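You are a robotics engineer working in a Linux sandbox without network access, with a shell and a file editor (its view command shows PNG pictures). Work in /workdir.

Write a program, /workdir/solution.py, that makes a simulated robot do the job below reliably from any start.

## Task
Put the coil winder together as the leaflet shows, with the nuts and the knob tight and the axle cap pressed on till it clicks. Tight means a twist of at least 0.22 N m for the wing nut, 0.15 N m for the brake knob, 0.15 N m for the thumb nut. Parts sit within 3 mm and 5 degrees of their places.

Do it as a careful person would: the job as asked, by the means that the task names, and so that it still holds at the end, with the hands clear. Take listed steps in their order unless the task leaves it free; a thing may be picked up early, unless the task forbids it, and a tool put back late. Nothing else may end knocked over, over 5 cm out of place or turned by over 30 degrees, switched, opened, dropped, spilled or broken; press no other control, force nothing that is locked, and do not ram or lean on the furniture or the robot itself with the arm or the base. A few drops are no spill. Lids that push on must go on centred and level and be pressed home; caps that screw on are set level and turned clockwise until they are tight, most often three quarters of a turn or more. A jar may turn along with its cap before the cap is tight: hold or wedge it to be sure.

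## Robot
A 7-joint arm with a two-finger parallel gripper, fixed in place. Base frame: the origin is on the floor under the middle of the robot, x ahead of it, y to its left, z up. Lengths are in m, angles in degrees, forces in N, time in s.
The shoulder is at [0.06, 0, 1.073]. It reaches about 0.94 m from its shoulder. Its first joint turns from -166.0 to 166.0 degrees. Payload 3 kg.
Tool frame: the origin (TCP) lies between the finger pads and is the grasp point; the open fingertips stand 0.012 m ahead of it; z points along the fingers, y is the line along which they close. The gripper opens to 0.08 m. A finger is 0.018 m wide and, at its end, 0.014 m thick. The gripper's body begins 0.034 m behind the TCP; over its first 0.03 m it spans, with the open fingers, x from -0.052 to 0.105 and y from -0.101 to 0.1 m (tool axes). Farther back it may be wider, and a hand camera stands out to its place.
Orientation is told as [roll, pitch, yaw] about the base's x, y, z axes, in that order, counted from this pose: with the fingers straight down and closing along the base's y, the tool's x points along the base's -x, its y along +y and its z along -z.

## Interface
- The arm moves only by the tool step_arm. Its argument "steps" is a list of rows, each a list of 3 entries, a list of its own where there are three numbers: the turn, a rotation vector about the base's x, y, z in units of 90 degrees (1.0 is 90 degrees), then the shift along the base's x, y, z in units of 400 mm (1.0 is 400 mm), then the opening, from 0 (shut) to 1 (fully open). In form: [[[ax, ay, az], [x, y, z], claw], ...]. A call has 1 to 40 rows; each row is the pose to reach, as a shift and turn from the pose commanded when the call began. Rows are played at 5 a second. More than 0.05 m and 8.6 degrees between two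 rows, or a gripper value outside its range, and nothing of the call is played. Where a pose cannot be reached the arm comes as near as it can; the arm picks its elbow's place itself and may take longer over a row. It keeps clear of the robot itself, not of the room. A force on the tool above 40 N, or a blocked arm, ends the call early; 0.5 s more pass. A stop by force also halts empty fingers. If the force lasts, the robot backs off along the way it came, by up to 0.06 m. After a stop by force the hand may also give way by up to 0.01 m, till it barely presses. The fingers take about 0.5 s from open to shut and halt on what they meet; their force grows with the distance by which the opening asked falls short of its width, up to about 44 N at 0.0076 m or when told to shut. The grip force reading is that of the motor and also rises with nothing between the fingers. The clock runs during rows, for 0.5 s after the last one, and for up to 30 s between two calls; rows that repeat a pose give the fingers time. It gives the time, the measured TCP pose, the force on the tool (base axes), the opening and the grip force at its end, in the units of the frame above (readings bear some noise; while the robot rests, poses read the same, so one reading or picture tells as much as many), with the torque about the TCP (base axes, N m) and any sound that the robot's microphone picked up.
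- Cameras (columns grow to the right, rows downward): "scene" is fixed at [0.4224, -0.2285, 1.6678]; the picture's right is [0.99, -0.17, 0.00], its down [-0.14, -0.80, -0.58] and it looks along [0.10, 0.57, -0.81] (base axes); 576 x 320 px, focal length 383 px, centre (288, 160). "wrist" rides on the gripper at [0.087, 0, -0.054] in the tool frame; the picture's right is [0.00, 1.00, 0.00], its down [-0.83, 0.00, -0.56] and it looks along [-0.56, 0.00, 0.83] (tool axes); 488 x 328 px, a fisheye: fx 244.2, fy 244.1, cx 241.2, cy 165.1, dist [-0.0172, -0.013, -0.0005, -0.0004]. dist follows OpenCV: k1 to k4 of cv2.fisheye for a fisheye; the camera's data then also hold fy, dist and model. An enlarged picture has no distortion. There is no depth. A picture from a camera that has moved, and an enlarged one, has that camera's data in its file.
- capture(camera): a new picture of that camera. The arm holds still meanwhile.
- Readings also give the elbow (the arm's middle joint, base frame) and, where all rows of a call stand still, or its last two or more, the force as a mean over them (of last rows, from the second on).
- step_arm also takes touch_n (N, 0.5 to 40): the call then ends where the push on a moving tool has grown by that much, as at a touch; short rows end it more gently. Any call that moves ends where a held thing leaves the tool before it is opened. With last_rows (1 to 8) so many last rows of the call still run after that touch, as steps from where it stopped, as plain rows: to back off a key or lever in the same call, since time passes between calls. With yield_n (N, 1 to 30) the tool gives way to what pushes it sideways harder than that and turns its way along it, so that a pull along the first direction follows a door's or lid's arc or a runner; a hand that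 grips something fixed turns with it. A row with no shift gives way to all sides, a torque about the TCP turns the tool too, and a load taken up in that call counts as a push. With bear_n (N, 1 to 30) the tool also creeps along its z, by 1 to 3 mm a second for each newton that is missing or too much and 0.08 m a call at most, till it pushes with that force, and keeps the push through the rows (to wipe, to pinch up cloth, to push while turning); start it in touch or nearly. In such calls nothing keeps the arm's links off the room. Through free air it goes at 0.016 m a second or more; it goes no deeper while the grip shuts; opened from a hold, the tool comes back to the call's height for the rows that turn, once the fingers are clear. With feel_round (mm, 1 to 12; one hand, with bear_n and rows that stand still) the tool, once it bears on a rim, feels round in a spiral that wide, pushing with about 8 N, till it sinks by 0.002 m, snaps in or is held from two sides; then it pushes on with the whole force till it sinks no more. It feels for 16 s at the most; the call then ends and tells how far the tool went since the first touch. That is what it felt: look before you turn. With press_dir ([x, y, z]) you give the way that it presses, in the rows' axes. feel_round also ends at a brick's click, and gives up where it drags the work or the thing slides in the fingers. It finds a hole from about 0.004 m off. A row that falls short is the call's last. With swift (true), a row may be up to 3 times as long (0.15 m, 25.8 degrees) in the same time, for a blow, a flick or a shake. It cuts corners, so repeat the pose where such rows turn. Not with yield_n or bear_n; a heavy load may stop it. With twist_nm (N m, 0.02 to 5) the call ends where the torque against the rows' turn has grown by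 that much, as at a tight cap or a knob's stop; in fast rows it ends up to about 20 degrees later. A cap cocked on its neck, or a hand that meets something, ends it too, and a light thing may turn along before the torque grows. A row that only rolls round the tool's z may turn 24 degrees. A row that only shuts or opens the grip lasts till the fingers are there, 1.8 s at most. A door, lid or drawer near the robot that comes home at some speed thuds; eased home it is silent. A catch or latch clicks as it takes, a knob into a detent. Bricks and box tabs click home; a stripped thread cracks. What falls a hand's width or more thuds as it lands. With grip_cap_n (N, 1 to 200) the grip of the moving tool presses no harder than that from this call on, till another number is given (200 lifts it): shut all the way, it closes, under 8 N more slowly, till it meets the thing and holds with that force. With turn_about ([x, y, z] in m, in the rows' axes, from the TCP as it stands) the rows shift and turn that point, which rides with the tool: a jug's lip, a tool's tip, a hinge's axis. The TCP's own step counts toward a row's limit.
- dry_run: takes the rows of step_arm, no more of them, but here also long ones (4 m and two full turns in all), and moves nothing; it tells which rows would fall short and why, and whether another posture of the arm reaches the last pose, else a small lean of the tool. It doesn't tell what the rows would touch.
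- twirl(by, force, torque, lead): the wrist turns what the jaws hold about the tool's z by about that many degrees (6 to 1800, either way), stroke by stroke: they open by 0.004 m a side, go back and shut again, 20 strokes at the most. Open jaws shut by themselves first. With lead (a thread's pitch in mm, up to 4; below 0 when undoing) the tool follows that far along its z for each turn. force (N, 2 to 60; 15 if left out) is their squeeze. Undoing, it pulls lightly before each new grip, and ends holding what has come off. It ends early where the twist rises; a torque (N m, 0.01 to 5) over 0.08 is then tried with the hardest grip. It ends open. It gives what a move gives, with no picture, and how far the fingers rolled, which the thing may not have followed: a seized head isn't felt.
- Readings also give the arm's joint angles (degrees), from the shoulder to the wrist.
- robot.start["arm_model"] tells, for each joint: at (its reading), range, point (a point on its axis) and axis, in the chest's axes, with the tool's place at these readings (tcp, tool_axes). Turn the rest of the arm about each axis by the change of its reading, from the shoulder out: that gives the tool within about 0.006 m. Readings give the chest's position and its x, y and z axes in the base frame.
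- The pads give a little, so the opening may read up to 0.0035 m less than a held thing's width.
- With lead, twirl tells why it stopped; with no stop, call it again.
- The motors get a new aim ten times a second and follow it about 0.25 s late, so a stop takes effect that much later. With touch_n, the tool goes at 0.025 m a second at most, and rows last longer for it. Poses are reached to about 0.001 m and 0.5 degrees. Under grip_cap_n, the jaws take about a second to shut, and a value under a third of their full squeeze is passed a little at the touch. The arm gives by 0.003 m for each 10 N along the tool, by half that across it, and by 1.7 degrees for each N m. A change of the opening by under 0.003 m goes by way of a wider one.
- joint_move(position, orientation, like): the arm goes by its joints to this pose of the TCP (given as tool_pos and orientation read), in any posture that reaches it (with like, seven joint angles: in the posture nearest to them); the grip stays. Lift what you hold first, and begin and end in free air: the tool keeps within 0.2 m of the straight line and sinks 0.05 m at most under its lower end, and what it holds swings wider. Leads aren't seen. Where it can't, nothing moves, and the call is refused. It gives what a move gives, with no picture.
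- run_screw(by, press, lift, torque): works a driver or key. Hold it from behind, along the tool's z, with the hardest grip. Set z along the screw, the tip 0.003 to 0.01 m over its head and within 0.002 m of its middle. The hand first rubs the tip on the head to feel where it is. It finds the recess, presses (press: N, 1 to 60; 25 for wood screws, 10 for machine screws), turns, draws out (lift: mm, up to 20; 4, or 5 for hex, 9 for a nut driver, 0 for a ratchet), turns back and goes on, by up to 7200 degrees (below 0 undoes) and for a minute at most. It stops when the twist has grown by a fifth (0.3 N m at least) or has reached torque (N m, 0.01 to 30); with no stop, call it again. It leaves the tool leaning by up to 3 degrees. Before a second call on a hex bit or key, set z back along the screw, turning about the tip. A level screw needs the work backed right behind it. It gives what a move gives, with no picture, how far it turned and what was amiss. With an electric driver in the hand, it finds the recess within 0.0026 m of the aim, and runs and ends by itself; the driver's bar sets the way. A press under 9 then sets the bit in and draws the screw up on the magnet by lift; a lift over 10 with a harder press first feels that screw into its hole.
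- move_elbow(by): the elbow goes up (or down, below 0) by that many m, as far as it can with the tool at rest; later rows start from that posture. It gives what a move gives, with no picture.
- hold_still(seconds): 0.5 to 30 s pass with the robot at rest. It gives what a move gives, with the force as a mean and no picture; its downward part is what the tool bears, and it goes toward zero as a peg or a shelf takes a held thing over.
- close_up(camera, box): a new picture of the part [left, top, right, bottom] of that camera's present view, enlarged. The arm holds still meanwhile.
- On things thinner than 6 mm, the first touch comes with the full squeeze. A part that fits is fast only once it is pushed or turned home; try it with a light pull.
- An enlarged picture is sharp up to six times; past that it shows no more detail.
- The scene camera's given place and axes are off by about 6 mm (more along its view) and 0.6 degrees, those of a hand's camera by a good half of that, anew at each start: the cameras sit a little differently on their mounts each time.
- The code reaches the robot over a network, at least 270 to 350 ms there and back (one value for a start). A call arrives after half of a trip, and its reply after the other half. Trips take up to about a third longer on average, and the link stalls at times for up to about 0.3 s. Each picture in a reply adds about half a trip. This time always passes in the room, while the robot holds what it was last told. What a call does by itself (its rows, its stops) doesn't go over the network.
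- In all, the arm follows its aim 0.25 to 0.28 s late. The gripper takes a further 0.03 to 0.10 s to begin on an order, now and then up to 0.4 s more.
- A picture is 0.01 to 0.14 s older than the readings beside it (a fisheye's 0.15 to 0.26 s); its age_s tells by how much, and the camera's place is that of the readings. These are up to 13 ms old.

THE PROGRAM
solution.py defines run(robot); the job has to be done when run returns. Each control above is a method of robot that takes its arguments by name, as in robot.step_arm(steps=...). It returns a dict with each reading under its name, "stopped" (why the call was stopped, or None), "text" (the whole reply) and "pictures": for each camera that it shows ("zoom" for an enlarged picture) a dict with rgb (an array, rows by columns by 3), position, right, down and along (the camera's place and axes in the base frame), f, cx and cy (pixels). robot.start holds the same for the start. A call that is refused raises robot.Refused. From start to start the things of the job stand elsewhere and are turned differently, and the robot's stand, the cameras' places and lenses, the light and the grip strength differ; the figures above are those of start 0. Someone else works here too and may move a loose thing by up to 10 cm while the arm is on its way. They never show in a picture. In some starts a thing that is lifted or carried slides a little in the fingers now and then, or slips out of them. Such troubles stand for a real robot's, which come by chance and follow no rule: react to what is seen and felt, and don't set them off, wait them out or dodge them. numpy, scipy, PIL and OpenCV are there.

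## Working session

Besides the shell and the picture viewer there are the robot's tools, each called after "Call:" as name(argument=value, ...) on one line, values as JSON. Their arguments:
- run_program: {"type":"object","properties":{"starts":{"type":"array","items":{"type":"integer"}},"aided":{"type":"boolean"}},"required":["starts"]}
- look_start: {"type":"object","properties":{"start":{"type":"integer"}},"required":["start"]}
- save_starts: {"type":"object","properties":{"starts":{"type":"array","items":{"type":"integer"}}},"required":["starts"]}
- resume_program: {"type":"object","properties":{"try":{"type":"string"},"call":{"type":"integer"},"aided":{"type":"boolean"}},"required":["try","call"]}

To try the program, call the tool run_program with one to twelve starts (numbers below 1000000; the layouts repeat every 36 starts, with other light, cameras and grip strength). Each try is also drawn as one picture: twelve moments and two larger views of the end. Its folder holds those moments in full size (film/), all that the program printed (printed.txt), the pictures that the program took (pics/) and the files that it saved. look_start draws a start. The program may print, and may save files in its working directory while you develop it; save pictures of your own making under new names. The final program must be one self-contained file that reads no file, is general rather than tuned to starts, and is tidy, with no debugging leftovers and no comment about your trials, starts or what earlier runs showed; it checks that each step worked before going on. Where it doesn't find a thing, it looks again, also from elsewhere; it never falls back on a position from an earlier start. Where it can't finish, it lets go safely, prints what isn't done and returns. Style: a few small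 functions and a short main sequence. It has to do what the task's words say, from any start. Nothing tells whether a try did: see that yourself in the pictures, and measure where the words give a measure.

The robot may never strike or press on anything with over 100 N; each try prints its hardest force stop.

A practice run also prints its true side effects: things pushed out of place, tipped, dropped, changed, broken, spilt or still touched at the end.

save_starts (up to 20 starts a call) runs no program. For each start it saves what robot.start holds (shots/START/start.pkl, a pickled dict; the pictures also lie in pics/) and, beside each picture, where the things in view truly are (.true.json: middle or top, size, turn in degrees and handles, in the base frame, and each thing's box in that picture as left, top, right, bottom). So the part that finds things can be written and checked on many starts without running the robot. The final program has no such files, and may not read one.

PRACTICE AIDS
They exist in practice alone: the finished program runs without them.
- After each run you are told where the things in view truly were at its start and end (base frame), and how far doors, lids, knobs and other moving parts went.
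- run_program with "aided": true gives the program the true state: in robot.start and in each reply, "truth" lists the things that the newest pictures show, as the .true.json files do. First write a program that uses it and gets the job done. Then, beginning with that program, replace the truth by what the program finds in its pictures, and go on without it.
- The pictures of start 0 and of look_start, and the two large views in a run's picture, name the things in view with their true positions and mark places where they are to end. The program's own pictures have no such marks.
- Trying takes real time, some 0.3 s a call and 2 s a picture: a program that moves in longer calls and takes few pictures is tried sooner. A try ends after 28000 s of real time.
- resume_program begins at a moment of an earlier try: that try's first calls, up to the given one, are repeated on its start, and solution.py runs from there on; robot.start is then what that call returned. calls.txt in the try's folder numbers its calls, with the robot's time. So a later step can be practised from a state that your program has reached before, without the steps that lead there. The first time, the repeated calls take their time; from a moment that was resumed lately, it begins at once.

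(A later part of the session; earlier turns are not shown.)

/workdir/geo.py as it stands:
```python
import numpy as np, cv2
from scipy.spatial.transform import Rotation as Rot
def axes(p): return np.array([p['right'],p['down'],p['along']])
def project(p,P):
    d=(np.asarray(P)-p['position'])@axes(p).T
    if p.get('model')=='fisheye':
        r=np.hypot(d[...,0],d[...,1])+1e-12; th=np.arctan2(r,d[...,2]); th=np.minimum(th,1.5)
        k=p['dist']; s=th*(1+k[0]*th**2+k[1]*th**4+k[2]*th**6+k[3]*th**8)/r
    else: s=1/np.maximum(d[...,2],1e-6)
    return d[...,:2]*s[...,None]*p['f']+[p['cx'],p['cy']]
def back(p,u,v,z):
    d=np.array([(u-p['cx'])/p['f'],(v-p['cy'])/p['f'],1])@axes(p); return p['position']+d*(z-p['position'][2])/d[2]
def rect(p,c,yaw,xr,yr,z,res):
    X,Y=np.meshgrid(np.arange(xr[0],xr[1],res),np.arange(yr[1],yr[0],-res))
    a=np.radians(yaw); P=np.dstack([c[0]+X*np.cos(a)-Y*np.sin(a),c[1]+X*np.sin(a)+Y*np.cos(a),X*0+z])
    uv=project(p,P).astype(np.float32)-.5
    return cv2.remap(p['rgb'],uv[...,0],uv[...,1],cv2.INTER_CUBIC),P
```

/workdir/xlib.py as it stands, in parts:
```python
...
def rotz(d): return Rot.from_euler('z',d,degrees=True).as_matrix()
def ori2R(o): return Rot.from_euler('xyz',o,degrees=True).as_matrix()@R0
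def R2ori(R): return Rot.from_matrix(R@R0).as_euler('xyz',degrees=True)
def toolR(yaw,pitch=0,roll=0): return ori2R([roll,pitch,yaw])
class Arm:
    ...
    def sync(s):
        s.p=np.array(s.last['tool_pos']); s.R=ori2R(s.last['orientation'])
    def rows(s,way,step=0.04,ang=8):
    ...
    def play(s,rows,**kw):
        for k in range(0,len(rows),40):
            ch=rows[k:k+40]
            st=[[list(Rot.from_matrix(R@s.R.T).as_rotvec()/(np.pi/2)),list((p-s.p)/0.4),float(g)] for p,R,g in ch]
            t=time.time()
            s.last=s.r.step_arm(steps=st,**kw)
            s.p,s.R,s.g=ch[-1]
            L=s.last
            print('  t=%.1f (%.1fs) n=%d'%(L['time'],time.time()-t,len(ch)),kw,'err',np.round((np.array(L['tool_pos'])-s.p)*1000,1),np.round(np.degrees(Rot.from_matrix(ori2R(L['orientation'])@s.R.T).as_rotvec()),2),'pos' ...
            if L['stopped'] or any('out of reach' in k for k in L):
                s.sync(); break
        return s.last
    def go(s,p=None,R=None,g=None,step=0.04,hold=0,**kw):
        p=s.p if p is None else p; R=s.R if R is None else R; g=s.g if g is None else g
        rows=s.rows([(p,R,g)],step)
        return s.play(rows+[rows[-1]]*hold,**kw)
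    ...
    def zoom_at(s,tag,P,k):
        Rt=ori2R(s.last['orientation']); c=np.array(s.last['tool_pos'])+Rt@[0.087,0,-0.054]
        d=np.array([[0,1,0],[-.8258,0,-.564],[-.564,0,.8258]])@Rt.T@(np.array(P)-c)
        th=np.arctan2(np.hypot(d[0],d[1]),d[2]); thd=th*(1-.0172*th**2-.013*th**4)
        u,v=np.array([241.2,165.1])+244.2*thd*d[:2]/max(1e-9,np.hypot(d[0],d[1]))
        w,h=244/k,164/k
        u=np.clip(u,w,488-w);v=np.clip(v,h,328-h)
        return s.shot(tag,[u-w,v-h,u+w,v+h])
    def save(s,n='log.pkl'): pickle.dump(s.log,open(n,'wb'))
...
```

View /workdir/v/a.png

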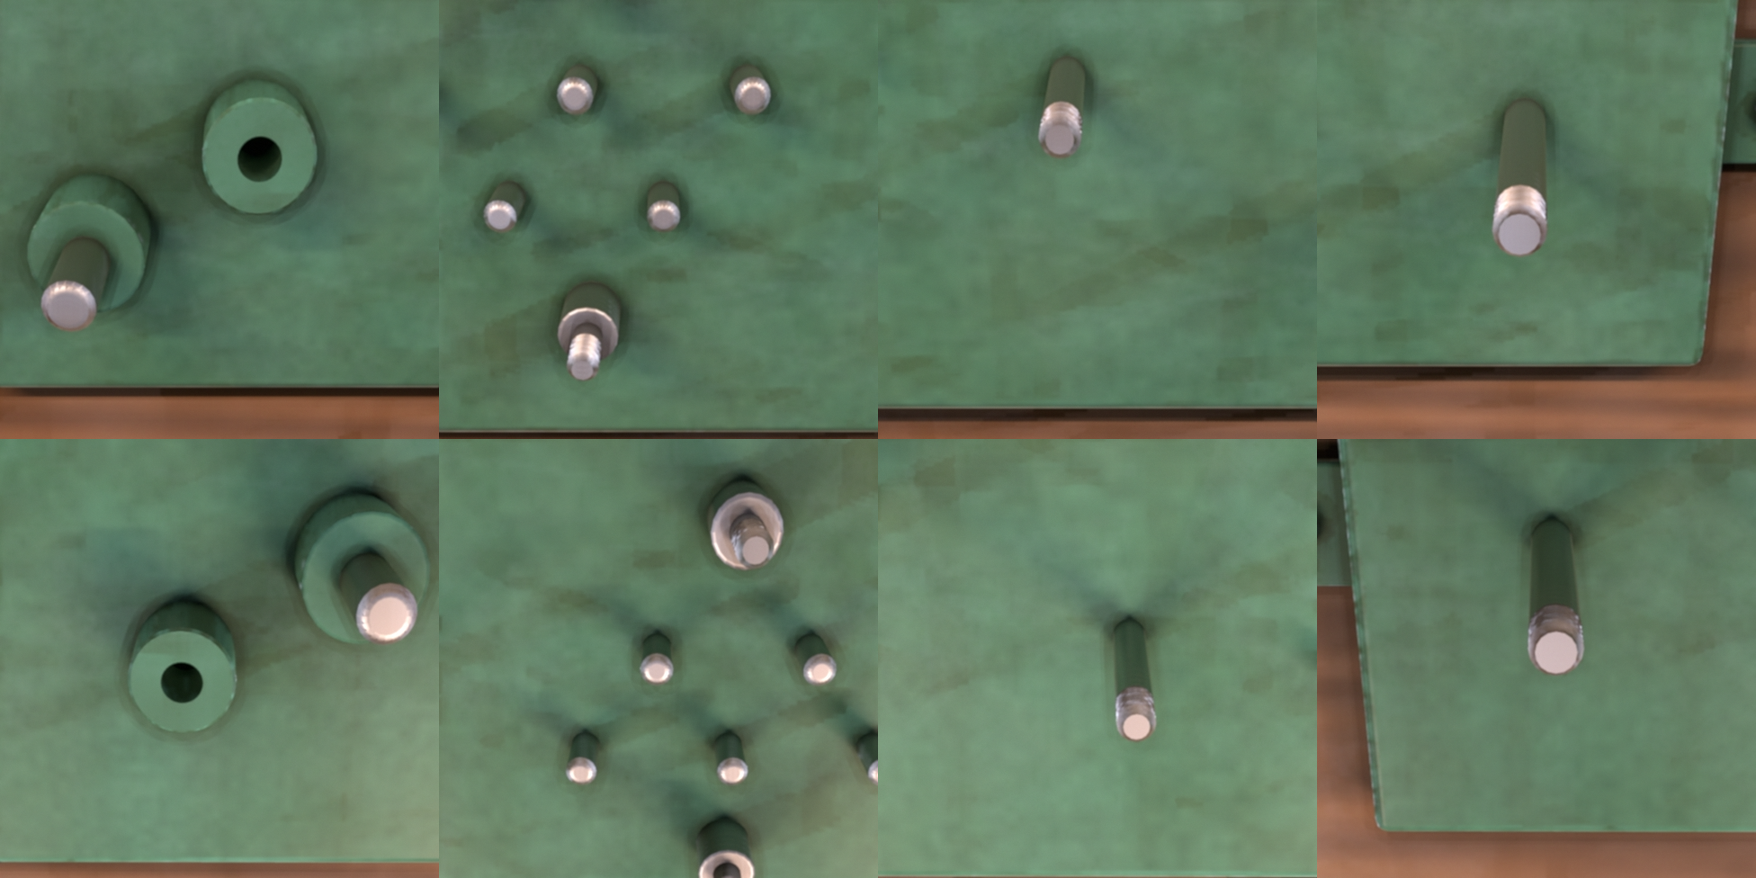

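View /workdir/v/b.png

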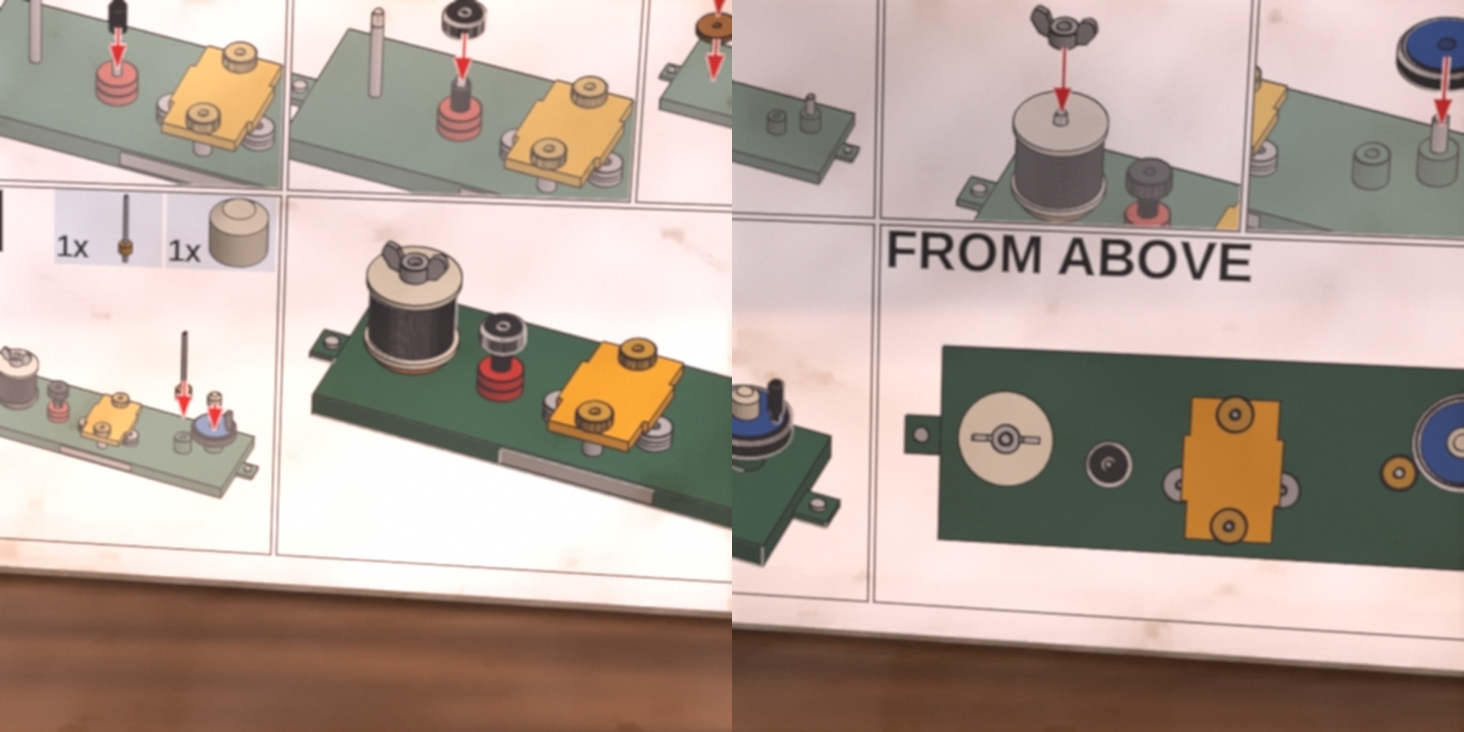

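```bash
cd /workdir; cat > ba0.py <<'E'
import pickle,sys
from geo import *
from xlib import ori2R
from scipy.optimize import least_squares
from scipy.ndimage import map_coordinates,gaussian_filter1d
np.set_printoptions(suppress=True,linewidth=200)
L=pickle.load(open('data/e3.pkl','rb'))[:16]
F={'spool':(-136.4,-2,80.4,4),'brake':(-72.7,-14.4,56.2,3),'sn':(3,-48.2,38,3),'sf':(3,23.6,38,3),'p1':(35,-23.3,22,3),'p2':(3,-23.3,22,3),'p3':(-29,-23.3,22,3),'p4':(19,-1.3,22,3),'p5':(-13,-1.3,22,3),'hole':(99.6,-9.8,35.3,4),'axle':(136.3,11.1,58.8,4)}
names=list(F); Rb=Rot.from_euler('z',-45.18,degrees=True).as_matrix(); c0=np.array([0.52452518,0.45218182,0.74])
X0=np.array([[*(c0+Rb@np.array(f[:3])/1000),f[3]/1000] for f in F.values()])
CA=np.array([[0,1,0],[-.8258,0,-.564],[-.564,0,.8258]]); CP=np.array([.087,0,-.054])
def cam(l,h,mode):
    p=dict(l['pic'])
    A=Rot.from_matrix(axes(p)).as_matrix(); pos=p['position']
    R=ori2R(l['orientation']); A2=CA@R.T; pos2=l['tool_pos']+R@CP
    if mode==1: A,pos=A2,pos2
    if mode==2: A=Rot.from_matrix((A+A2)/2).as_matrix(); pos=(pos+pos2)/2
    p['position']=pos+h[:3]@CA.T@A
    p['right'],p['down'],p['along']=Rot.from_rotvec(h[3:6]).as_matrix()@A
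    p['f']=p['f']*(1+h[6])
    return p
for mode in (0,1,2):
    x=np.r_[np.zeros(7),X0.ravel()]
    # blob centres first
    obs=[]
    for it in range(7):
        obs=[]; X=x[7:].reshape(-1,4)
        for i,l in enumerate(L):
            p=cam(l,x[:7],mode); f=p['rgb'].astype(float)
            for k,n in enumerate(names):
                uv=project(p,X[k,:3])
                if uv.min()<35 or uv.max()>453: continue
                d=X[k,:3]-p['position']; a0=np.arctan2(d[1],d[0])
                an=a0+np.radians(np.linspace(-180,170,30) if n=='hole' else np.linspace(-100,100,30))
                U=np.c_[np.cos(an),np.sin(an),0*an]; T=np.c_[-np.sin(an),np.cos(an),0*an]
                P=X[k,:3]+U*X[k,3]; q=project(p,P); t=project(p,P+T*1e-4)-q; N=t[:,::-1]*[1,-1]; N/=np.linalg.norm(N,axis=1)[:,None]; N*=np.sign(((q-uv)*N).sum(1))[:,None]
                fld=cv2.GaussianBlur(f[...,1] if n=='hole' else f[...,1]-1.15*f[...,0],(0,0),1)
                def grad(S): return map_coordinates(fld,(S+N*.7-.5)[...,::-1].reshape(-1,2).T,order=1,mode='nearest').reshape(S.shape[:-1])-map_coordinates(fld,(S-N*.7-.5)[...,::-1].reshape(-1,2).T,order=1,mode='nearest').reshape(S.shape[:-1])
                sh=np.mgrid[-30:31,-30:31].reshape(2,-1).T; g=grad(q[None]+sh[:,None]).mean(1); q=q+sh[g.argmax()]
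                if g.max()<8: continue
                s=np.arange(-3,3.01,.1); g=gaussian_filter1d(grad(q[None]+s[:,None,None]*N),4,axis=0); e=q+s[g.argmax(0)][:,None]*N
                obs.append((i,k,U,e,N))
        def res(x):
            X=x[7:].reshape(-1,4); C=[cam(l,x[:7],mode) for l in L]
            return np.concatenate([((project(C[i],X[k,:3]+U*X[k,3])-e)*N).sum(1) for i,k,U,e,N in obs]+[x[2:3]*1e4,x[6:7]*float(sys.argv[1])])
        r=least_squares(res,x,loss='soft_l1',x_scale=1e-3); x=r.x
    print('mode',mode,'rms px',np.sqrt(np.mean(r.fun**2)),np.median(abs(r.fun)),len(obs),'handeye',(x[:3]*1000).round(2),np.degrees(x[3:6]).round(3),x[6])
    X=x[7:].reshape(-1,4); Rb=Rot.from_euler('z',-45,degrees=True).as_matrix(); c=X[5,:3].copy(); c[2]=.74; print(c)
    for n,v in zip(names,X): print('  ',n,((v[:3]-c)@Rb*1000).round(2),round(v[3]*1000,2))
E
time python3 ba0.py 1e5; python3 ba0.py 1 | grep mode
```

```text
mode 0 rms px 1.0142913036398167 0.5336201196512171 36 handeye [-7.64 -1.49 -0.01] [-0.188 -0.413 -0.145] -2.6493939003076658e-08
[0.50908059 0.43459017 0.74      ]
   spool [-137.09   22.24   86.45] 3.9
   brake [-74.    10.22  63.49] 2.99
   sn [  15687.15 -286156.01  -65283.32] -91496.38
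   sf [ 0.26 44.19 48.93] 2.89
   p1 [ 54257.45 481015.48 590759.34] -153548.72
   p2 [ 0.    0.   34.64] 2.97
   p3 [-30.     0.02  34.54] 3.0
   p4 [14.95 20.53 34.88] 2.94
   p5 [-14.96  20.56  34.67] 2.97
   hole [98.   14.22 42.54] 4.18
   axle [133.01  34.06  65.72] 4.97
mode 1 rms px 1.1574121641607158 0.40241601339338484 36 handeye [-7.54 -0.76 -0.  ] [-0.098 -0.16   0.094] -7.790632077843152e-08
[0.5090711  0.43539708 0.74      ]
   spool [-137.09   22.11   87.65] 3.83
   brake [-74.07  10.22  64.55] 2.97
   sn [ 358351.49 -404973.88  479469.59] -536170.99
   sf [ 0.08 44.18 49.92] 2.96
   p1 [  957805.18 -1218655.61  1871721.13] 1472908.87
   p2 [ 0.    0.   35.95] 2.96
   p3 [-29.98  -0.02  35.98] 2.97
   p4 [14.89 20.54 36.1 ] 2.96
   p5 [-15.    20.52  35.92] 2.98
   hole [97.88 14.29 43.67] 4.19
   axle [132.88  34.31  66.25] 5.04
mode 2 rms px 0.9950453125478181 0.40450003591284756 36 handeye [-7.6  -1.12 -0.  ] [-0.147 -0.285 -0.029] -5.4579595668704556e-08
[0.50907321 0.43499372 0.74      ]
   spool [-137.08   22.17   87.  ] 3.87
   brake [-74.03  10.23  64.01] 2.98
   sn [ 2243966.25 -1483274.83 -2553717.89] -1833726.15
   sf [ 0.17 44.19 49.42] 2.92
   p1 [  428619.7   1912398.85 -1229665.4 ] -189988.64
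   p2 [ 0.    0.   35.28] 2.96
   p3 [-29.99   0.    35.24] 2.98
   p4 [14.92 20.54 35.48] 2.95
   p5 [-14.98  20.54  35.29] 2.97
   hole [97.94 14.25 43.07] 4.19
   axle [132.96  34.18  65.99] 5.0
mode 0 rms px 0.9781511406831623 0.5409346581591159 36 handeye [-8.26 -1.57 -0.01] [-0.221 -0.445 -0.144] -0.0064376096302893445
mode 1 rms px 1.0657322223323902 0.4237927967645302 36 handeye [-9.27 -1.03 -0.  ] [-0.178 -0.266  0.088] -0.018663831827860706
mode 2 rms px 0.9538743117921242 0.40728352782628424 36 handeye [-8.88 -1.29 -0.  ] [-0.211 -0.353 -0.031] -0.01358267368439046
real	0m29.353s
user	0m43.362s
sys	0m0.252s
```

```bash
cd /workdir; cat > e4.py <<'E'
O=np.array([0.51632,0.44225,0.74]); RB=rotz(-45)
def W(x,y,z): return O+RB@np.array([x,y,z])/1000
def run(robot):
    a=Arm(robot); t0=time.time()
    a.go(W(0,-60,150),toolR(45),0)
    for n,x,y,z,yaw in (('table',60,-85,0,45),('plate',62,0,16,135),('pin',-30,-10.25,30,135),('stud',0,-34,46,135),('brake',-74,0,60,135),('spool',-137,12,83,45),('bush',98,4,40,45),('axle',133,24,62,45)):
        a.go(W(x,y,120),toolR(yaw)); a.go(W(x,y,z+12+10))
        r=a.go(W(x,y,z+12-10),step=0.001,touch_n=3)
        if n=='table': print(r['text'])
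        r=robot.hold_still(seconds=0.5); print('##',n,round((r['tool_pos'][2]-.752)*1000,1),r['contact_force'],[k for k in r if 'mean' in k])
        a.go(W(x,y,120))
    for x,y,yaw in ((0,-130,45),(200,-60,0),(-100,-100,135)):
        a.go(W(x,y,120),toolR(yaw))
        for gain,step,dz in ((0,.001,3),(.7,.001,3),(.7,.01,3),(.7,.01,0),(1,.01,0),(1,.01,1)):
            a.go(W(x+20,y,120)); a.go(W(x,y,90)); E=[]
            for i in range(6):
                e=np.array(a.last['tool_pos'])-W(x,y,0); E.append((e[:2]*1000).round(1).tolist()); e[2]=0
                a.go(a.p-gain*e-[0,0,dz/1000],step=step)
            print('##',gain,step,dz,E)
    print('##',time.time()-t0)
E
cat xlib.py e4.py > solution.py
```

```text
(no output)
```

Call:
run_program(starts=[0], aided=true)

```text
start 0: the program ran to its end; ended at 260 s after 188 calls; force stops 0; side effects: none; picture: runs/006_start0/film.png
truly, at the start (base frame, m): cork disc middle [0.769, 0.192, 0.744], turned -3.0 degrees; wire spool middle [0.2, 0.674, 0.765], turned -158.0 degrees; felt pad middle [0.233, 0.772, 0.744], turned 19.0 degrees; felt pad middle [0.427, 0.325, 0.744], turned -138.0 degrees; steel spring middle [0.492, 0.216, 0.75], turned -8.0 degrees; grooved roller middle [0.31, 0.385, 0.746], turned -55.0 degrees; grooved roller middle [0.467, 0.293, 0.746], turned 13.0 degrees; grooved roller middle [0.233, 0.411, 0.746], turned -159.0 degrees; grooved roller middle [0.661, 0.245, 0.746], turned -80.0 degrees; grooved roller middle [0.546, 0.23, 0.746], turned -166.0 degrees; roller cover middle [0.705, 0.053, 0.744], turned 125.0 degrees; hand wheel middle [0.865, 0.356, 0.762], turned -147.0 degrees; winding mandrel middle [0.306, 0.631, 0.81], turned -11.0 degrees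; wing nut middle [0.396, 0.747, 0.75], turned 21.0 degrees; brake knob middle [0.356, 0.426, 0.746], turned -101.0 degrees; thumb nut middle [0.304, 0.521, 0.744], turned -91.0 degrees
truly, at the end (base frame, m): cork disc middle [0.769, 0.192, 0.744], turned -3.0 degrees; wire spool middle [0.2, 0.674, 0.765], turned -158.0 degrees; felt pad middle [0.427, 0.325, 0.744], turned -138.0 degrees; steel spring middle [0.492, 0.216, 0.75], turned -8.0 degrees; grooved roller middle [0.31, 0.385, 0.746], turned -55.0 degrees; grooved roller middle [0.467, 0.293, 0.746], turned 13.0 degrees; grooved roller middle [0.233, 0.411, 0.746], turned -159.0 degrees; grooved roller middle [0.661, 0.245, 0.746], turned -80.0 degrees; grooved roller middle [0.546, 0.23, 0.746], turned -166.0 degrees; roller cover middle [0.705, 0.053, 0.744], turned 125.0 degrees; hand wheel middle [0.865, 0.356, 0.762], turned -147.0 degrees; winding mandrel middle [0.306, 0.631, 0.81], turned -11.0 degrees; wing nut middle [0.396, 0.747, 0.75], turned 21.0 degrees; brake knob middle [0.356, 0.426, 0.746], turned -101.0 degrees; thumb nut middle [0.343, 0.295, 0.744], turned -11.0 degrees; axle cap middle [0.244, 0.581, 0.747], turned 104.0 degrees
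0.0, -0.05] op 0.0 33.9 q [43.3, 22.8, 10.6, 128.8, -8.4, 28.7, -74.3] None {}
  t=249.9 (0.5s) n=1 {} err [ 0.  -0.9  0.1] [ 0.21 -0.07 -0.3 ] pos [0.3744, 0.4428, 0.8301] F [-0.7, 0.3, 0.2] T [-0.02, 0.02, 0.03] op 0.0 34.1 q [43.3, 22.9, 10.6, 128.6, -8.4, 28.9, -74.2] None {}
  t=250.9 (0.5s) n=1 {} err [ 0.3 -1.7  0.2] [ 0.21 -0.07 -0.3 ] pos [0.3752, 0.4415, 0.8302] F [-0.3, 0.5, -1.6] T [0.0, 0.01, -0.01] op 0.0 34.1 q [43.2, 22.8, 10.6, 128.7, -8.4, 28.8, -74.4] None {}
  t=251.9 (0.5s) n=1 {} err [-0.5 -2.   0. ] [ 0.21 -0.07 -0.3 ] pos [0.3741, 0.4419, 0.83] F [0.5, -0.7, -0.6] T [-0.01, -0.02, 0.01] op 0.0 34.0 q [43.3, 22.8, 10.6, 128.8, -8.4, 28.8, -74.3] None {}
## 1 0.01 0 [[1.4, -1.9], [-0.3, 0.6], [-0.2, 0.5], [-0.4, -0.5], [-0.5, 0.6], [0.3, -0.7]]
  t=253.0 (0.6s) n=1 {} err [-1.  -1.8 -0.7] [ 0.28 -0.   -0.3 ] pos [0.388, 0.4263, 0.8593] F [0.3, -0.8, -0.5] T [0.0, -0.03, 0.0] op 0.0 33.6 q [40.4, 18.4, 11.6, 130.0, -6.6, 31.8, -77.7] None {}
  t=254.0 (0.5s) n=1 {} err [ 0.  -1.1 -0.6] [ 0.14 -0.14 -0.3 ] pos [0.3749, 0.4411, 0.8294] F [-0.1, 0.6, 0.7] T [-0.02, -0.02, 0.02] op 0.0 33.8 q [42.8, 22.9, 11.0, 128.8, -8.9, 28.7, -74.0] None {}
  t=255.1 (0.5s) n=1 {} err [ 0.  -1.8 -1.3] [ 0.21 -0.07 -0.3 ] pos [0.3749, 0.4416, 0.8277] F [0.0, -0.7, -0.1] T [0.01, -0.02, -0.02] op 0.0 33.5 q [42.8, 23.2, 11.0, 128.7, -8.9, 28.6, -74.0] None {}
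  t=256.1 (0.5s) n=1 {} err [ 0.3 -1.4  0.1] [ 0.21 -0.07 -0.3 ] pos [0.3752, 0.4426, 0.8281] F [0.0, -0.5, 0.4] T [0.01, 0.0, -0.03] op 0.0 34.1 q [42.8, 23.2, 11.0, 128.5, -8.9, 28.7, -73.9] None {}
  t=257.1 (0.6s) n=1 {} err [ 0.6 -1.1 -0.1] [ 0.21 -0.07 -0.3 ] pos [0.3752, 0.4426, 0.8269] F [0.0, -0.1, 0.0] T [0.03, -0.03, 0.02] op 0.0 33.9 q [42.8, 23.4, 11.0, 128.5, -9.0, 28.5, -73.9] None {}
  t=258.1 (0.5s) n=1 {} err [-0.5 -1.8 -0.5] [ 0.21 -0.07 -0.3 ] pos [0.3738, 0.4415, 0.8255] F [-0.8, 0.4, 0.3] T [0.01, 0.01, 0.01] op 0.0 33.9 q [42.9, 23.4, 11.0, 128.8, -9.1, 28.2, -73.8] None {}
  t=259.1 (0.9s) n=1 {} err [ 0.1 -1.4 -0.3] [ 0.21 -0.07 -0.3 ] pos [0.3755, 0.4427, 0.8247] F [-0.1, 0.1, -0.7] T [-0.01, 0.0, 0.01] op 0.0 34.0 q [42.8, 23.7, 10.9, 128.4, -9.1, 28.3, -73.8] None {}
  t=260.2 (0.5s) n=1 {} err [ 0.5 -2.2 -0.5] [ 0.21 -0.07 -0.3 ] pos [0.3753, 0.4414, 0.8235] F [0.3, 0.0, 0.1] T [0.01, 0.0, -0.01] op 0.0 33.3 q [42.8, 23.8, 10.9, 128.6, -9.2, 28.1, -73.8] None {}
## 1 0.01 1 [[0.0, -1.1], [0.0, -0.6], [0.3, 0.4], [0.3, 0.4], [-1.1, -0.7], [0.6, 0.5]]
## 122.5010015964508
```

```bash
cd /workdir; f=$(ls -d runs/* | tail -1)/printed.txt; grep '##' $f; sed -n 4,26p $f | cut -c1-330
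```

```text
## table 0.4 [-0.1, 0.2, -0.9] ['mean force']
## plate 16.3 [-0.4, -0.7, 0.1] ['mean force']
## pin 29.9 [-0.9, 0.2, 1.2] ['mean force']
## stud 44.2 [0.4, 1.3, 0.5] ['mean force']
## brake 58.7 [0.2, 0.4, 0.0] ['mean force']
## spool 81.6 [0.9, -0.5, 0.1] ['mean force']
## bush 36.3 [0.0, 0.5, 0.9] ['mean force']
## axle 60.4 [-0.5, 0.9, -0.3] ['mean force']
## 0 0.001 3 [[0.6, 1.4], [-0.2, 0.4], [-0.3, 0.4], [0.2, 0.6], [0.0, 0.5], [-0.2, 0.7]]
## 0.7 0.001 3 [[0.2, 0.9], [-1.0, -0.3], [0.2, 0.3], [0.8, -1.1], [0.1, 1.4], [-0.2, -0.0]]
## 0.7 0.01 3 [[-0.6, 0.1], [-0.7, -0.1], [0.4, 0.9], [0.1, -0.4], [0.1, -0.5], [0.5, 0.7]]
## 0.7 0.01 0 [[0.0, 0.7], [-0.4, 0.5], [-0.3, -0.6], [-0.4, -0.6], [0.7, 0.3], [0.5, -0.6]]
## 1 0.01 0 [[0.1, 0.5], [-0.5, 0.4], [0.2, -0.7], [0.5, 0.4], [-0.5, -0.6], [0.5, 0.3]]
## 1 0.01 1 [[1.7, -1.1], [-1.0, 1.4], [-1.3, -0.8], [0.1, 0.2], [0.1, 0.4], [0.1, 0.5]]
## 0 0.001 3 [[-1.0, -1.7], [-0.6, -0.8], [-0.2, 0.1], [-0.2, 0.2], [-0.4, -0.1], [-0.0, -0.9]]
## 0.7 0.001 3 [[-1.4, -0.5], [-0.4, 0.1], [0.4, -1.0], [0.9, 0.8], [0.2, -0.4], [0.1, -0.2]]
## 0.7 0.01 3 [[1.1, -0.2], [-0.2, 1.0], [-0.6, -0.4], [-0.4, -0.6], [-0.4, 0.6], [-0.6, -0.3]]
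## 0.7 0.01 0 [[-0.8, -0.3], [-0.3, -0.5], [-0.0, 0.8], [-0.3, -0.4], [0.8, 0.6], [-0.2, -0.3]]
## 1 0.01 0 [[-2.0, 0.3], [0.1, -0.1], [1.3, -0.1], [-0.0, 0.3], [-0.2, -0.9], [1.0, 0.4]]
## 1 0.01 1 [[-0.0, -2.2], [0.2, 0.4], [0.3, 1.3], [-0.2, -0.3], [-0.2, -0.2], [-0.1, -0.1]]
## 0 0.001 3 [[0.3, 0.3], [-0.6, 0.2], [-0.7, -0.1], [-0.6, -1.2], [-0.7, -0.6], [-0.6, -0.8]]
## 0.7 0.001 3 [[0.3, -1.5], [-0.8, 0.2], [-0.1, 0.6], [-0.1, 0.5], [-0.4, 0.3], [0.8, -0.0]]
## 0.7 0.01 3 [[1.3, -0.3], [0.2, -0.1], [0.1, -0.4], [0.0, -0.1], [-1.0, -0.0], [0.0, -0.3]]
## 0.7 0.01 0 [[0.9, -2.8], [0.4, -0.3], [-0.7, 0.8], [-0.6, 0.7], [0.3, 0.7], [-0.9, -0.2]]
## 1 0.01 0 [[1.4, -1.9], [-0.3, 0.6], [-0.2, 0.5], [-0.4, -0.5], [-0.5, 0.6], [0.3, -0.7]]
## 1 0.01 1 [[0.0, -1.1], [0.0, -0.6], [0.3, 0.4], [0.3, 0.4], [-1.1, -0.7], [0.6, 0.5]]
## 122.5010015964508
  t=8.7 (1.7s) n=21 {'touch_n': 3} err [-0.1  0.2 10.5] [ 0.14  0.14 -0.  ] pos [0.4985, 0.3399, 0.7525] F [-0.1, 0.0, 0.1] T [-0.01, 0.01, 0.02] op 0.0 34.4 q [48.6, 35.4, -9.3, 123.1, 14.8, 22.5, -17.7] stopped in row 13: the force on the tool changed by as much as was asked; the commanded pose now lies on the row's line, as f
time: 8.7
tool_pos: [0.4985, 0.3399, 0.7525]
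orientation: [0.2, 0.0, 45.0]
contact_force: [-0.1, 0.0, 0.1]
ft_torque: [-0.01, 0.01, 0.02]
opening: 0.0
grip_force: 34.4
joint angles: [48.6, 35.4, -9.3, 123.1, 14.8, 22.5, -17.7]
elbow: [0.237, 0.1784, 1.2838]
joints allow a turn about the tool's z of: [170.0, -240.0]
chest position: [-0.0, -0.0003, 1.0729]
chest axes: [[1.0, 0.0, 0.0], [0.0, 1.0, 0.0], [0.0, 0.0, 1.0]]
stopped in row 13: the force on the tool changed by as much as was asked; the commanded pose now lies on the row's line, as far along as the tool got
## table 0.4 [-0.1, 0.2, -0.9] ['mean force']
  t=11.5 (0.6s) n=3 {} err [-2.5  0.3  0.2] [-0.21 -0.21  0.  ] pos [0.4961, 0.34, 0.8602] F [0.1, 0.3, 0.9] T [-0.03, 0.02, 0.02] op 0.0 33.6 q [52.0, 20.4, -13.7, 126.7, 8.4, 33.6, -12.9] None {}
  t=14.7 (1.5s) n=12 {} err [ 0.4 -0.3  0.8] [ 0.07 -0.21  0.3 ] pos [0.5606, 0.3981, 0.8608] F [0.4, 0.5, 0.3] T [-0.02, 0.03, -0.04] op 0.0 34.3 q [35.6, 31.3, 3.1, 107.2, -2.6, 41.4, -95.1] None {}
  t=16.1 (0.6s) n=3 {} err [0.5 0.8 1.7] [ 0.07 -0.21  0.1 ] pos [0.5607, 0.3992, 0.7797] F [0.5, 0.3, 0.2] T [-0.01, -0.03, 0.02] op 0.0 34.1 q [36.8, 40.7, 1.8, 105.3, -2.3, 33.8, -95.0] None {}
  t=19.4 (1.1s) n=21 {'touch_n': 3} err [ 0.5  0.2 10.3] [ 0.07 -0.21  0.1 ] pos [0.5607, 0.3986, 0.7683] F [0.9, -0.1, 0.0] T [0.01, 0.04, -0.03] op 0.0 34.0 q [36.7, 42.1, 1.9, 104.9, -2.5, 32.8, -94.9] stopped in row 12: the force on the tool changed by as much as was asked; the commanded pose now lies on the row's line, as f
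## plate 16.3 [-0.4, -0.7, 0.1] ['mean force']
  t=22.1 (0.6s) n=3 {} err [-0.8 -0.8  0.3] [0. 0. 0.] pos [0.5594, 0.3976, 0.8603] F [-1.1, -0.3, -0.4] T [0.01, 0.02, 0.0] op 0.0 33.8 q [35.6, 31.2, 3.2, 107.5, -2.7, 41.2, -94.8] None {}
  t=23.5 (0.6s) n=3 {} err [-0.6 -1.2 -0.4] [ 0.07  0.07 -0.1 ] pos [0.4873, 0.455, 0.8596] F [0.4, 0.4, -0.8] T [0.01, 0.01, -0.03] op 0.0 33.2 q [41.8, 29.4, 5.2, 110.8, -3.9, 40.0, -85.6] None {}
  t=24.7 (0.5s) n=2 {} err [ 0.4 -0.3 -0.1] [0.07 0.21 0.  ] pos [0.4883, 0.4559, 0.7919] F [-0.8, 0.0, -0.7] T [-0.01, 0.01, -0.01] op 0.0 34.3 q [43.3, 37.4, 3.4, 109.2, -3.3, 33.5, -86.2] None {}
```

```bash
cd /workdir; python3 - <<'E'
s=open('xlib.py').read()
s=s.replace("print('  t=%.1f (%.1fs)","if kw or L['stopped']: print('  t=%.1f (%.1fs)").replace("'q',L['joint angles'],L['stopped']","'q7',L['joint angles'][6],(L['stopped'] or '')[:130]")
open('xlib.py','w').write(s)
E
cat > e5lib.py <<'E'
O=np.array([0.51632,0.44225,0.74]); RB=rotz(-45); Z=np.array([0,0,1.])
def W(x,y,z): return O+RB@np.array([x,y,z])/1000
SKIP=('time','chest','elbow','joint ang')
def show(r): print('   >>',' | '.join(l for l in r['text'].split('\n') if not l.startswith(SKIP)))
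def up(a,z=0.88): a.go([a.p[0],a.p[1],z])
def turnto(a,p,yaw,pitch=0):
    y0=a.yaw if hasattr(a,'yaw') else R2ori(a.R)[2]; p0=a.p; p=np.array(p); t0=R2ori(a.R)[1]
    a.play(a.rows([(p0+(p-p0)*k/3,toolR(y0+(yaw-y0)*k/3,t0+(pitch-t0)*k/3),a.g) for k in (1,2,3)])); a.yaw=yaw
def pick(a,n,xy,yaw,w,tip,force=20,pitch=0,zs=0.88):
    print('PICK',n)
    a.g=min(1,(w+14)/80); turnto(a,[*xy,zs],yaw,pitch)
    z=.752+tip/1000
    a.go([*xy,z+.03]); a.go([*xy,z],step=.004,hold=2,touch_n=8)
    a.go(g=0,hold=1,grip_cap_n=force); a.dz=a.last['tool_pos'][2]-.74; a.dxy=np.array(a.last['tool_pos'][:2])-xy
    a.go([*xy,z+.03],step=.01); up(a,zs)
def place(a,n,x,y,yaw,ztop,zend,k=5,pitch=0,zs=0.88):
    print('PLACE',n)
    turnto(a,W(x,y,zs*1000-740),yaw,pitch)
    a.go(W(x,y,ztop+10)+Z*a.dz); a.go(W(x,y,ztop+3)+Z*a.dz,step=.002,hold=2,touch_n=5)
    a.zoom_at(n,a.p-Z*.01,k)
    r=a.go(W(x,y,zend)+Z*a.dz,step=.001,touch_n=5)
    zb=(r['tool_pos'][2]-a.dz-.74)*1000; print('   bottom at',round(zb,1),'top',ztop)
    if zb>ztop-1.5:
        r=a.go(hold=1,bear_n=8,feel_round=4); show(r); a.sync(); a.R=toolR(yaw,pitch)
        r=a.go([a.p[0],a.p[1],.74+zend/1000+a.dz],step=.001,touch_n=5); print('   bottom at',round((r['tool_pos'][2]-a.dz-.74)*1000,1))
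def letgo(a,n,k=3,zs=.88):
    a.go(g=min(1,(a.last['opening']+.008)/.08),hold=1); P=a.p.copy()
    a.go(a.p+Z*.035,step=.01); a.zoom_at(n+' done',P-Z*.01,k); up(a,zs)
E
cat > e5.py <<'E'
def run(robot):
    a=Arm(robot); t0=time.time()
    try:
        for xy,(x,y) in zip([(.31,.385),(.467,.293),(.233,.411),(.661,.245),(.546,.23)],[(15,10.25),(-15,10.25),(30,-10.25),(0,-10.25),(-30,-10.25)]):
            pick(a,'roller',xy,100,22,5); place(a,'roller',x,y,155 if x<-10 else 135,29.5,24.5); letgo(a,'roller')
        pick(a,'cover',(.705,.053),35,59,1,30); place(a,'cover',0,0,45,44,25,2); letgo(a,'cover',2)
        pick(a,'thumb',(.343,.295),45,23,1.5); place(a,'thumb',0,-34,45,44,36)
        for i in range(2):
            r=robot.twirl(by=720,force=15,torque=0.2,lead=1.5); show(r); a.last=r; a.sync(); a.zoom_at('tw',a.p-Z*.01,4)
    finally: a.save()
    print('##',time.time()-t0)
E
cat xlib.py e5lib.py e5.py > solution.py
```

```text
(no output)
```

Call:
run_program(starts=[0], aided=true)

```text
start 0: the program ran to its end; ended at 293 s after 109 calls; force stops 0; side effects: none; picture: runs/007_start0/film.png
truly, at the start (base frame, m): cork disc middle [0.769, 0.192, 0.744], turned -3.0 degrees; wire spool middle [0.2, 0.674, 0.765], turned -158.0 degrees; felt pad middle [0.233, 0.772, 0.744], turned 19.0 degrees; felt pad middle [0.427, 0.325, 0.744], turned -138.0 degrees; steel spring middle [0.492, 0.216, 0.75], turned -8.0 degrees; grooved roller middle [0.31, 0.385, 0.746], turned -55.0 degrees; grooved roller middle [0.467, 0.293, 0.746], turned 13.0 degrees; grooved roller middle [0.233, 0.411, 0.746], turned -159.0 degrees; grooved roller middle [0.661, 0.245, 0.746], turned -80.0 degrees; grooved roller middle [0.546, 0.23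, 0.746], turned -166.0 degrees; roller cover middle [0.705, 0.053, 0.744], turned 125.0 degrees; hand wheel middle [0.865, 0.356, 0.762], turned -147.0 degrees; winding mandrel middle [0.306, 0.631, 0.81], turned -11.0 degrees; wing nut middle [0.396, 0.747, 0.75], turned 21.0 degrees; brake knob middle [0.356, 0.426, 0.746], turned -101.0 degrees; thumb nut middle [0.304, 0.521, 0.744], turned -91.0 degrees
truly, at the end (base frame, m): cork disc middle [0.769, 0.192, 0.744], turned -3.0 degrees; felt pad middle [0.427, 0.325, 0.744], turned -138.0 degrees; steel spring middle [0.492, 0.216, 0.75], turned -8.0 degrees; grooved roller middle [0.477, 0.298, 0.746], turned 17.0 degrees; grooved roller middle [0.53, 0.414, 0.762], turned -124.0 degrees; grooved roller middle [0.621, 0.191, 0.746], turned -71.0 degrees; grooved roller middle [0.488, 0.457, 0.762], turned -108.0 degrees; roller cover middle [0.517, 0.442, 0.773], turned 135.0 degrees; hand wheel middle [0.865, 0.356, 0.762], turned -147.0 degrees; wing nut middle [0.396, 0.747, 0.75], turned 21.0 degrees; brake knob middle [0.356, 0.426, 0.746], turned -101.0 degrees; thumb nut middle [0.304, 0.521, 0.744], turned -91.0 degrees; thumb nut middle [0.492, 0.419, 0.784], turned -2.0 degrees; wooden block middle [0.306, 0.631, 0.753], turned -11.0 degrees; coil winder leaflet middle [0.725, 0.624, 0.873], turned -50.0 degrees
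0.04, 0.0, 0.0] op 0.0222 16.8 q7 -21.2  {'mean force': [-0.13, -0.17, -0.32]}
  t=184.9 (1.8s) n=12 {'touch_n': 5} err [-0.6 -0.3  7.2] [-0.14  0.   -0.1 ] pos [0.4917, 0.4179, 0.7962] F [-0.8, 0.7, 0.7] T [0.02, 0.01, 0.02] op 0.0212 20.8 q7 -21.3 stopped in row 5: the force on the tool changed by as much as was asked; the commanded pose now lies on the row's line, as far alo {'stopped in row 5': "the force on the tool changed by as much as was asked; the commanded pose now lies on the row's line, as far along as the tool got"}
   bottom at 43.2 top 44
  t=190.8 (6.3s) n=2 {'bear_n': 8, 'feel_round': 4} err [ 0.3  0.4 -0.5] [0. 0. 0.] pos [0.492, 0.4183, 0.7957] F [1.1, 1.4, -1.9] T [0.0, 0.02, 0.05] op 0.0213 21.2 q7 -21.1 stopped in row 2: it sank and bears again, or is held from two sides; the commanded pose is now the measured one {'mean force': [-0.72, -0.6, 7.79], 'the tool went since the first touch': [0.0004, 0.0004, -0.0005], 'stopped in row 2': 'it sank and bears again, or is held from two sides; the commanded pose is now the measured one'}
   >> tool_pos: [0.492, 0.4183, 0.7957] | orientation: [-0.1, 0.1, 44.9] | contact_force: [1.1, 1.4, -1.9] | mean force: [-0.72, -0.6, 7.79] | ft_torque: [0.0, 0.02, 0.05] | opening: 0.0213 | grip_force: 21.2 | joints allow a turn about the tool's z of: [160.0, -240.0] | the tool went since the first touch: [0.0004, 0.0004, -0.0005] | stopped in row 2: it sank and bears again, or is held from two sides; the commanded pose is now the measured one
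  t=192.3 (2.0s) n=7 {'touch_n': 5} err [0.  0.  6.7] [-0.14  0.   -0.1 ] pos [0.492, 0.4183, 0.7957] F [0.4, 0.0, 0.7] T [0.03, 0.03, 0.03] op 0.0216 20.9 q7 -21.0 stopped in row 4: the force on the tool changed by as much as was asked; the commanded pose now lies on the row's line, as far alo {'stopped in row 4': "the force on the tool changed by as much as was asked; the commanded pose now lies on the row's line, as far along as the tool got"}
   bottom at 42.7
   >> tool_pos: [0.4921, 0.4188, 0.7936] | orientation: [-0.4, 0.5, 44.1] | contact_force: [-0.3, 0.0, 1.4] | mean force: [0.0, 0.01, 0.0] | ft_torque: [0.03, 0.01, 0.03] | opening: 0.0348 | grip_force: 0.1 | fingers rolled: 720.0 | strokes: 6
   >> tool_pos: [0.4921, 0.4187, 0.7923] | orientation: [-0.8, 0.0, 42.7] | contact_force: [0.0, -0.4, -0.1] | mean force: [0.12, 0.09, 0.04] | ft_torque: [0.01, 0.01, -0.01] | opening: 0.0348 | grip_force: 0.1 | fingers rolled: 720.0 | strokes: 6
## 222.039391040802
```

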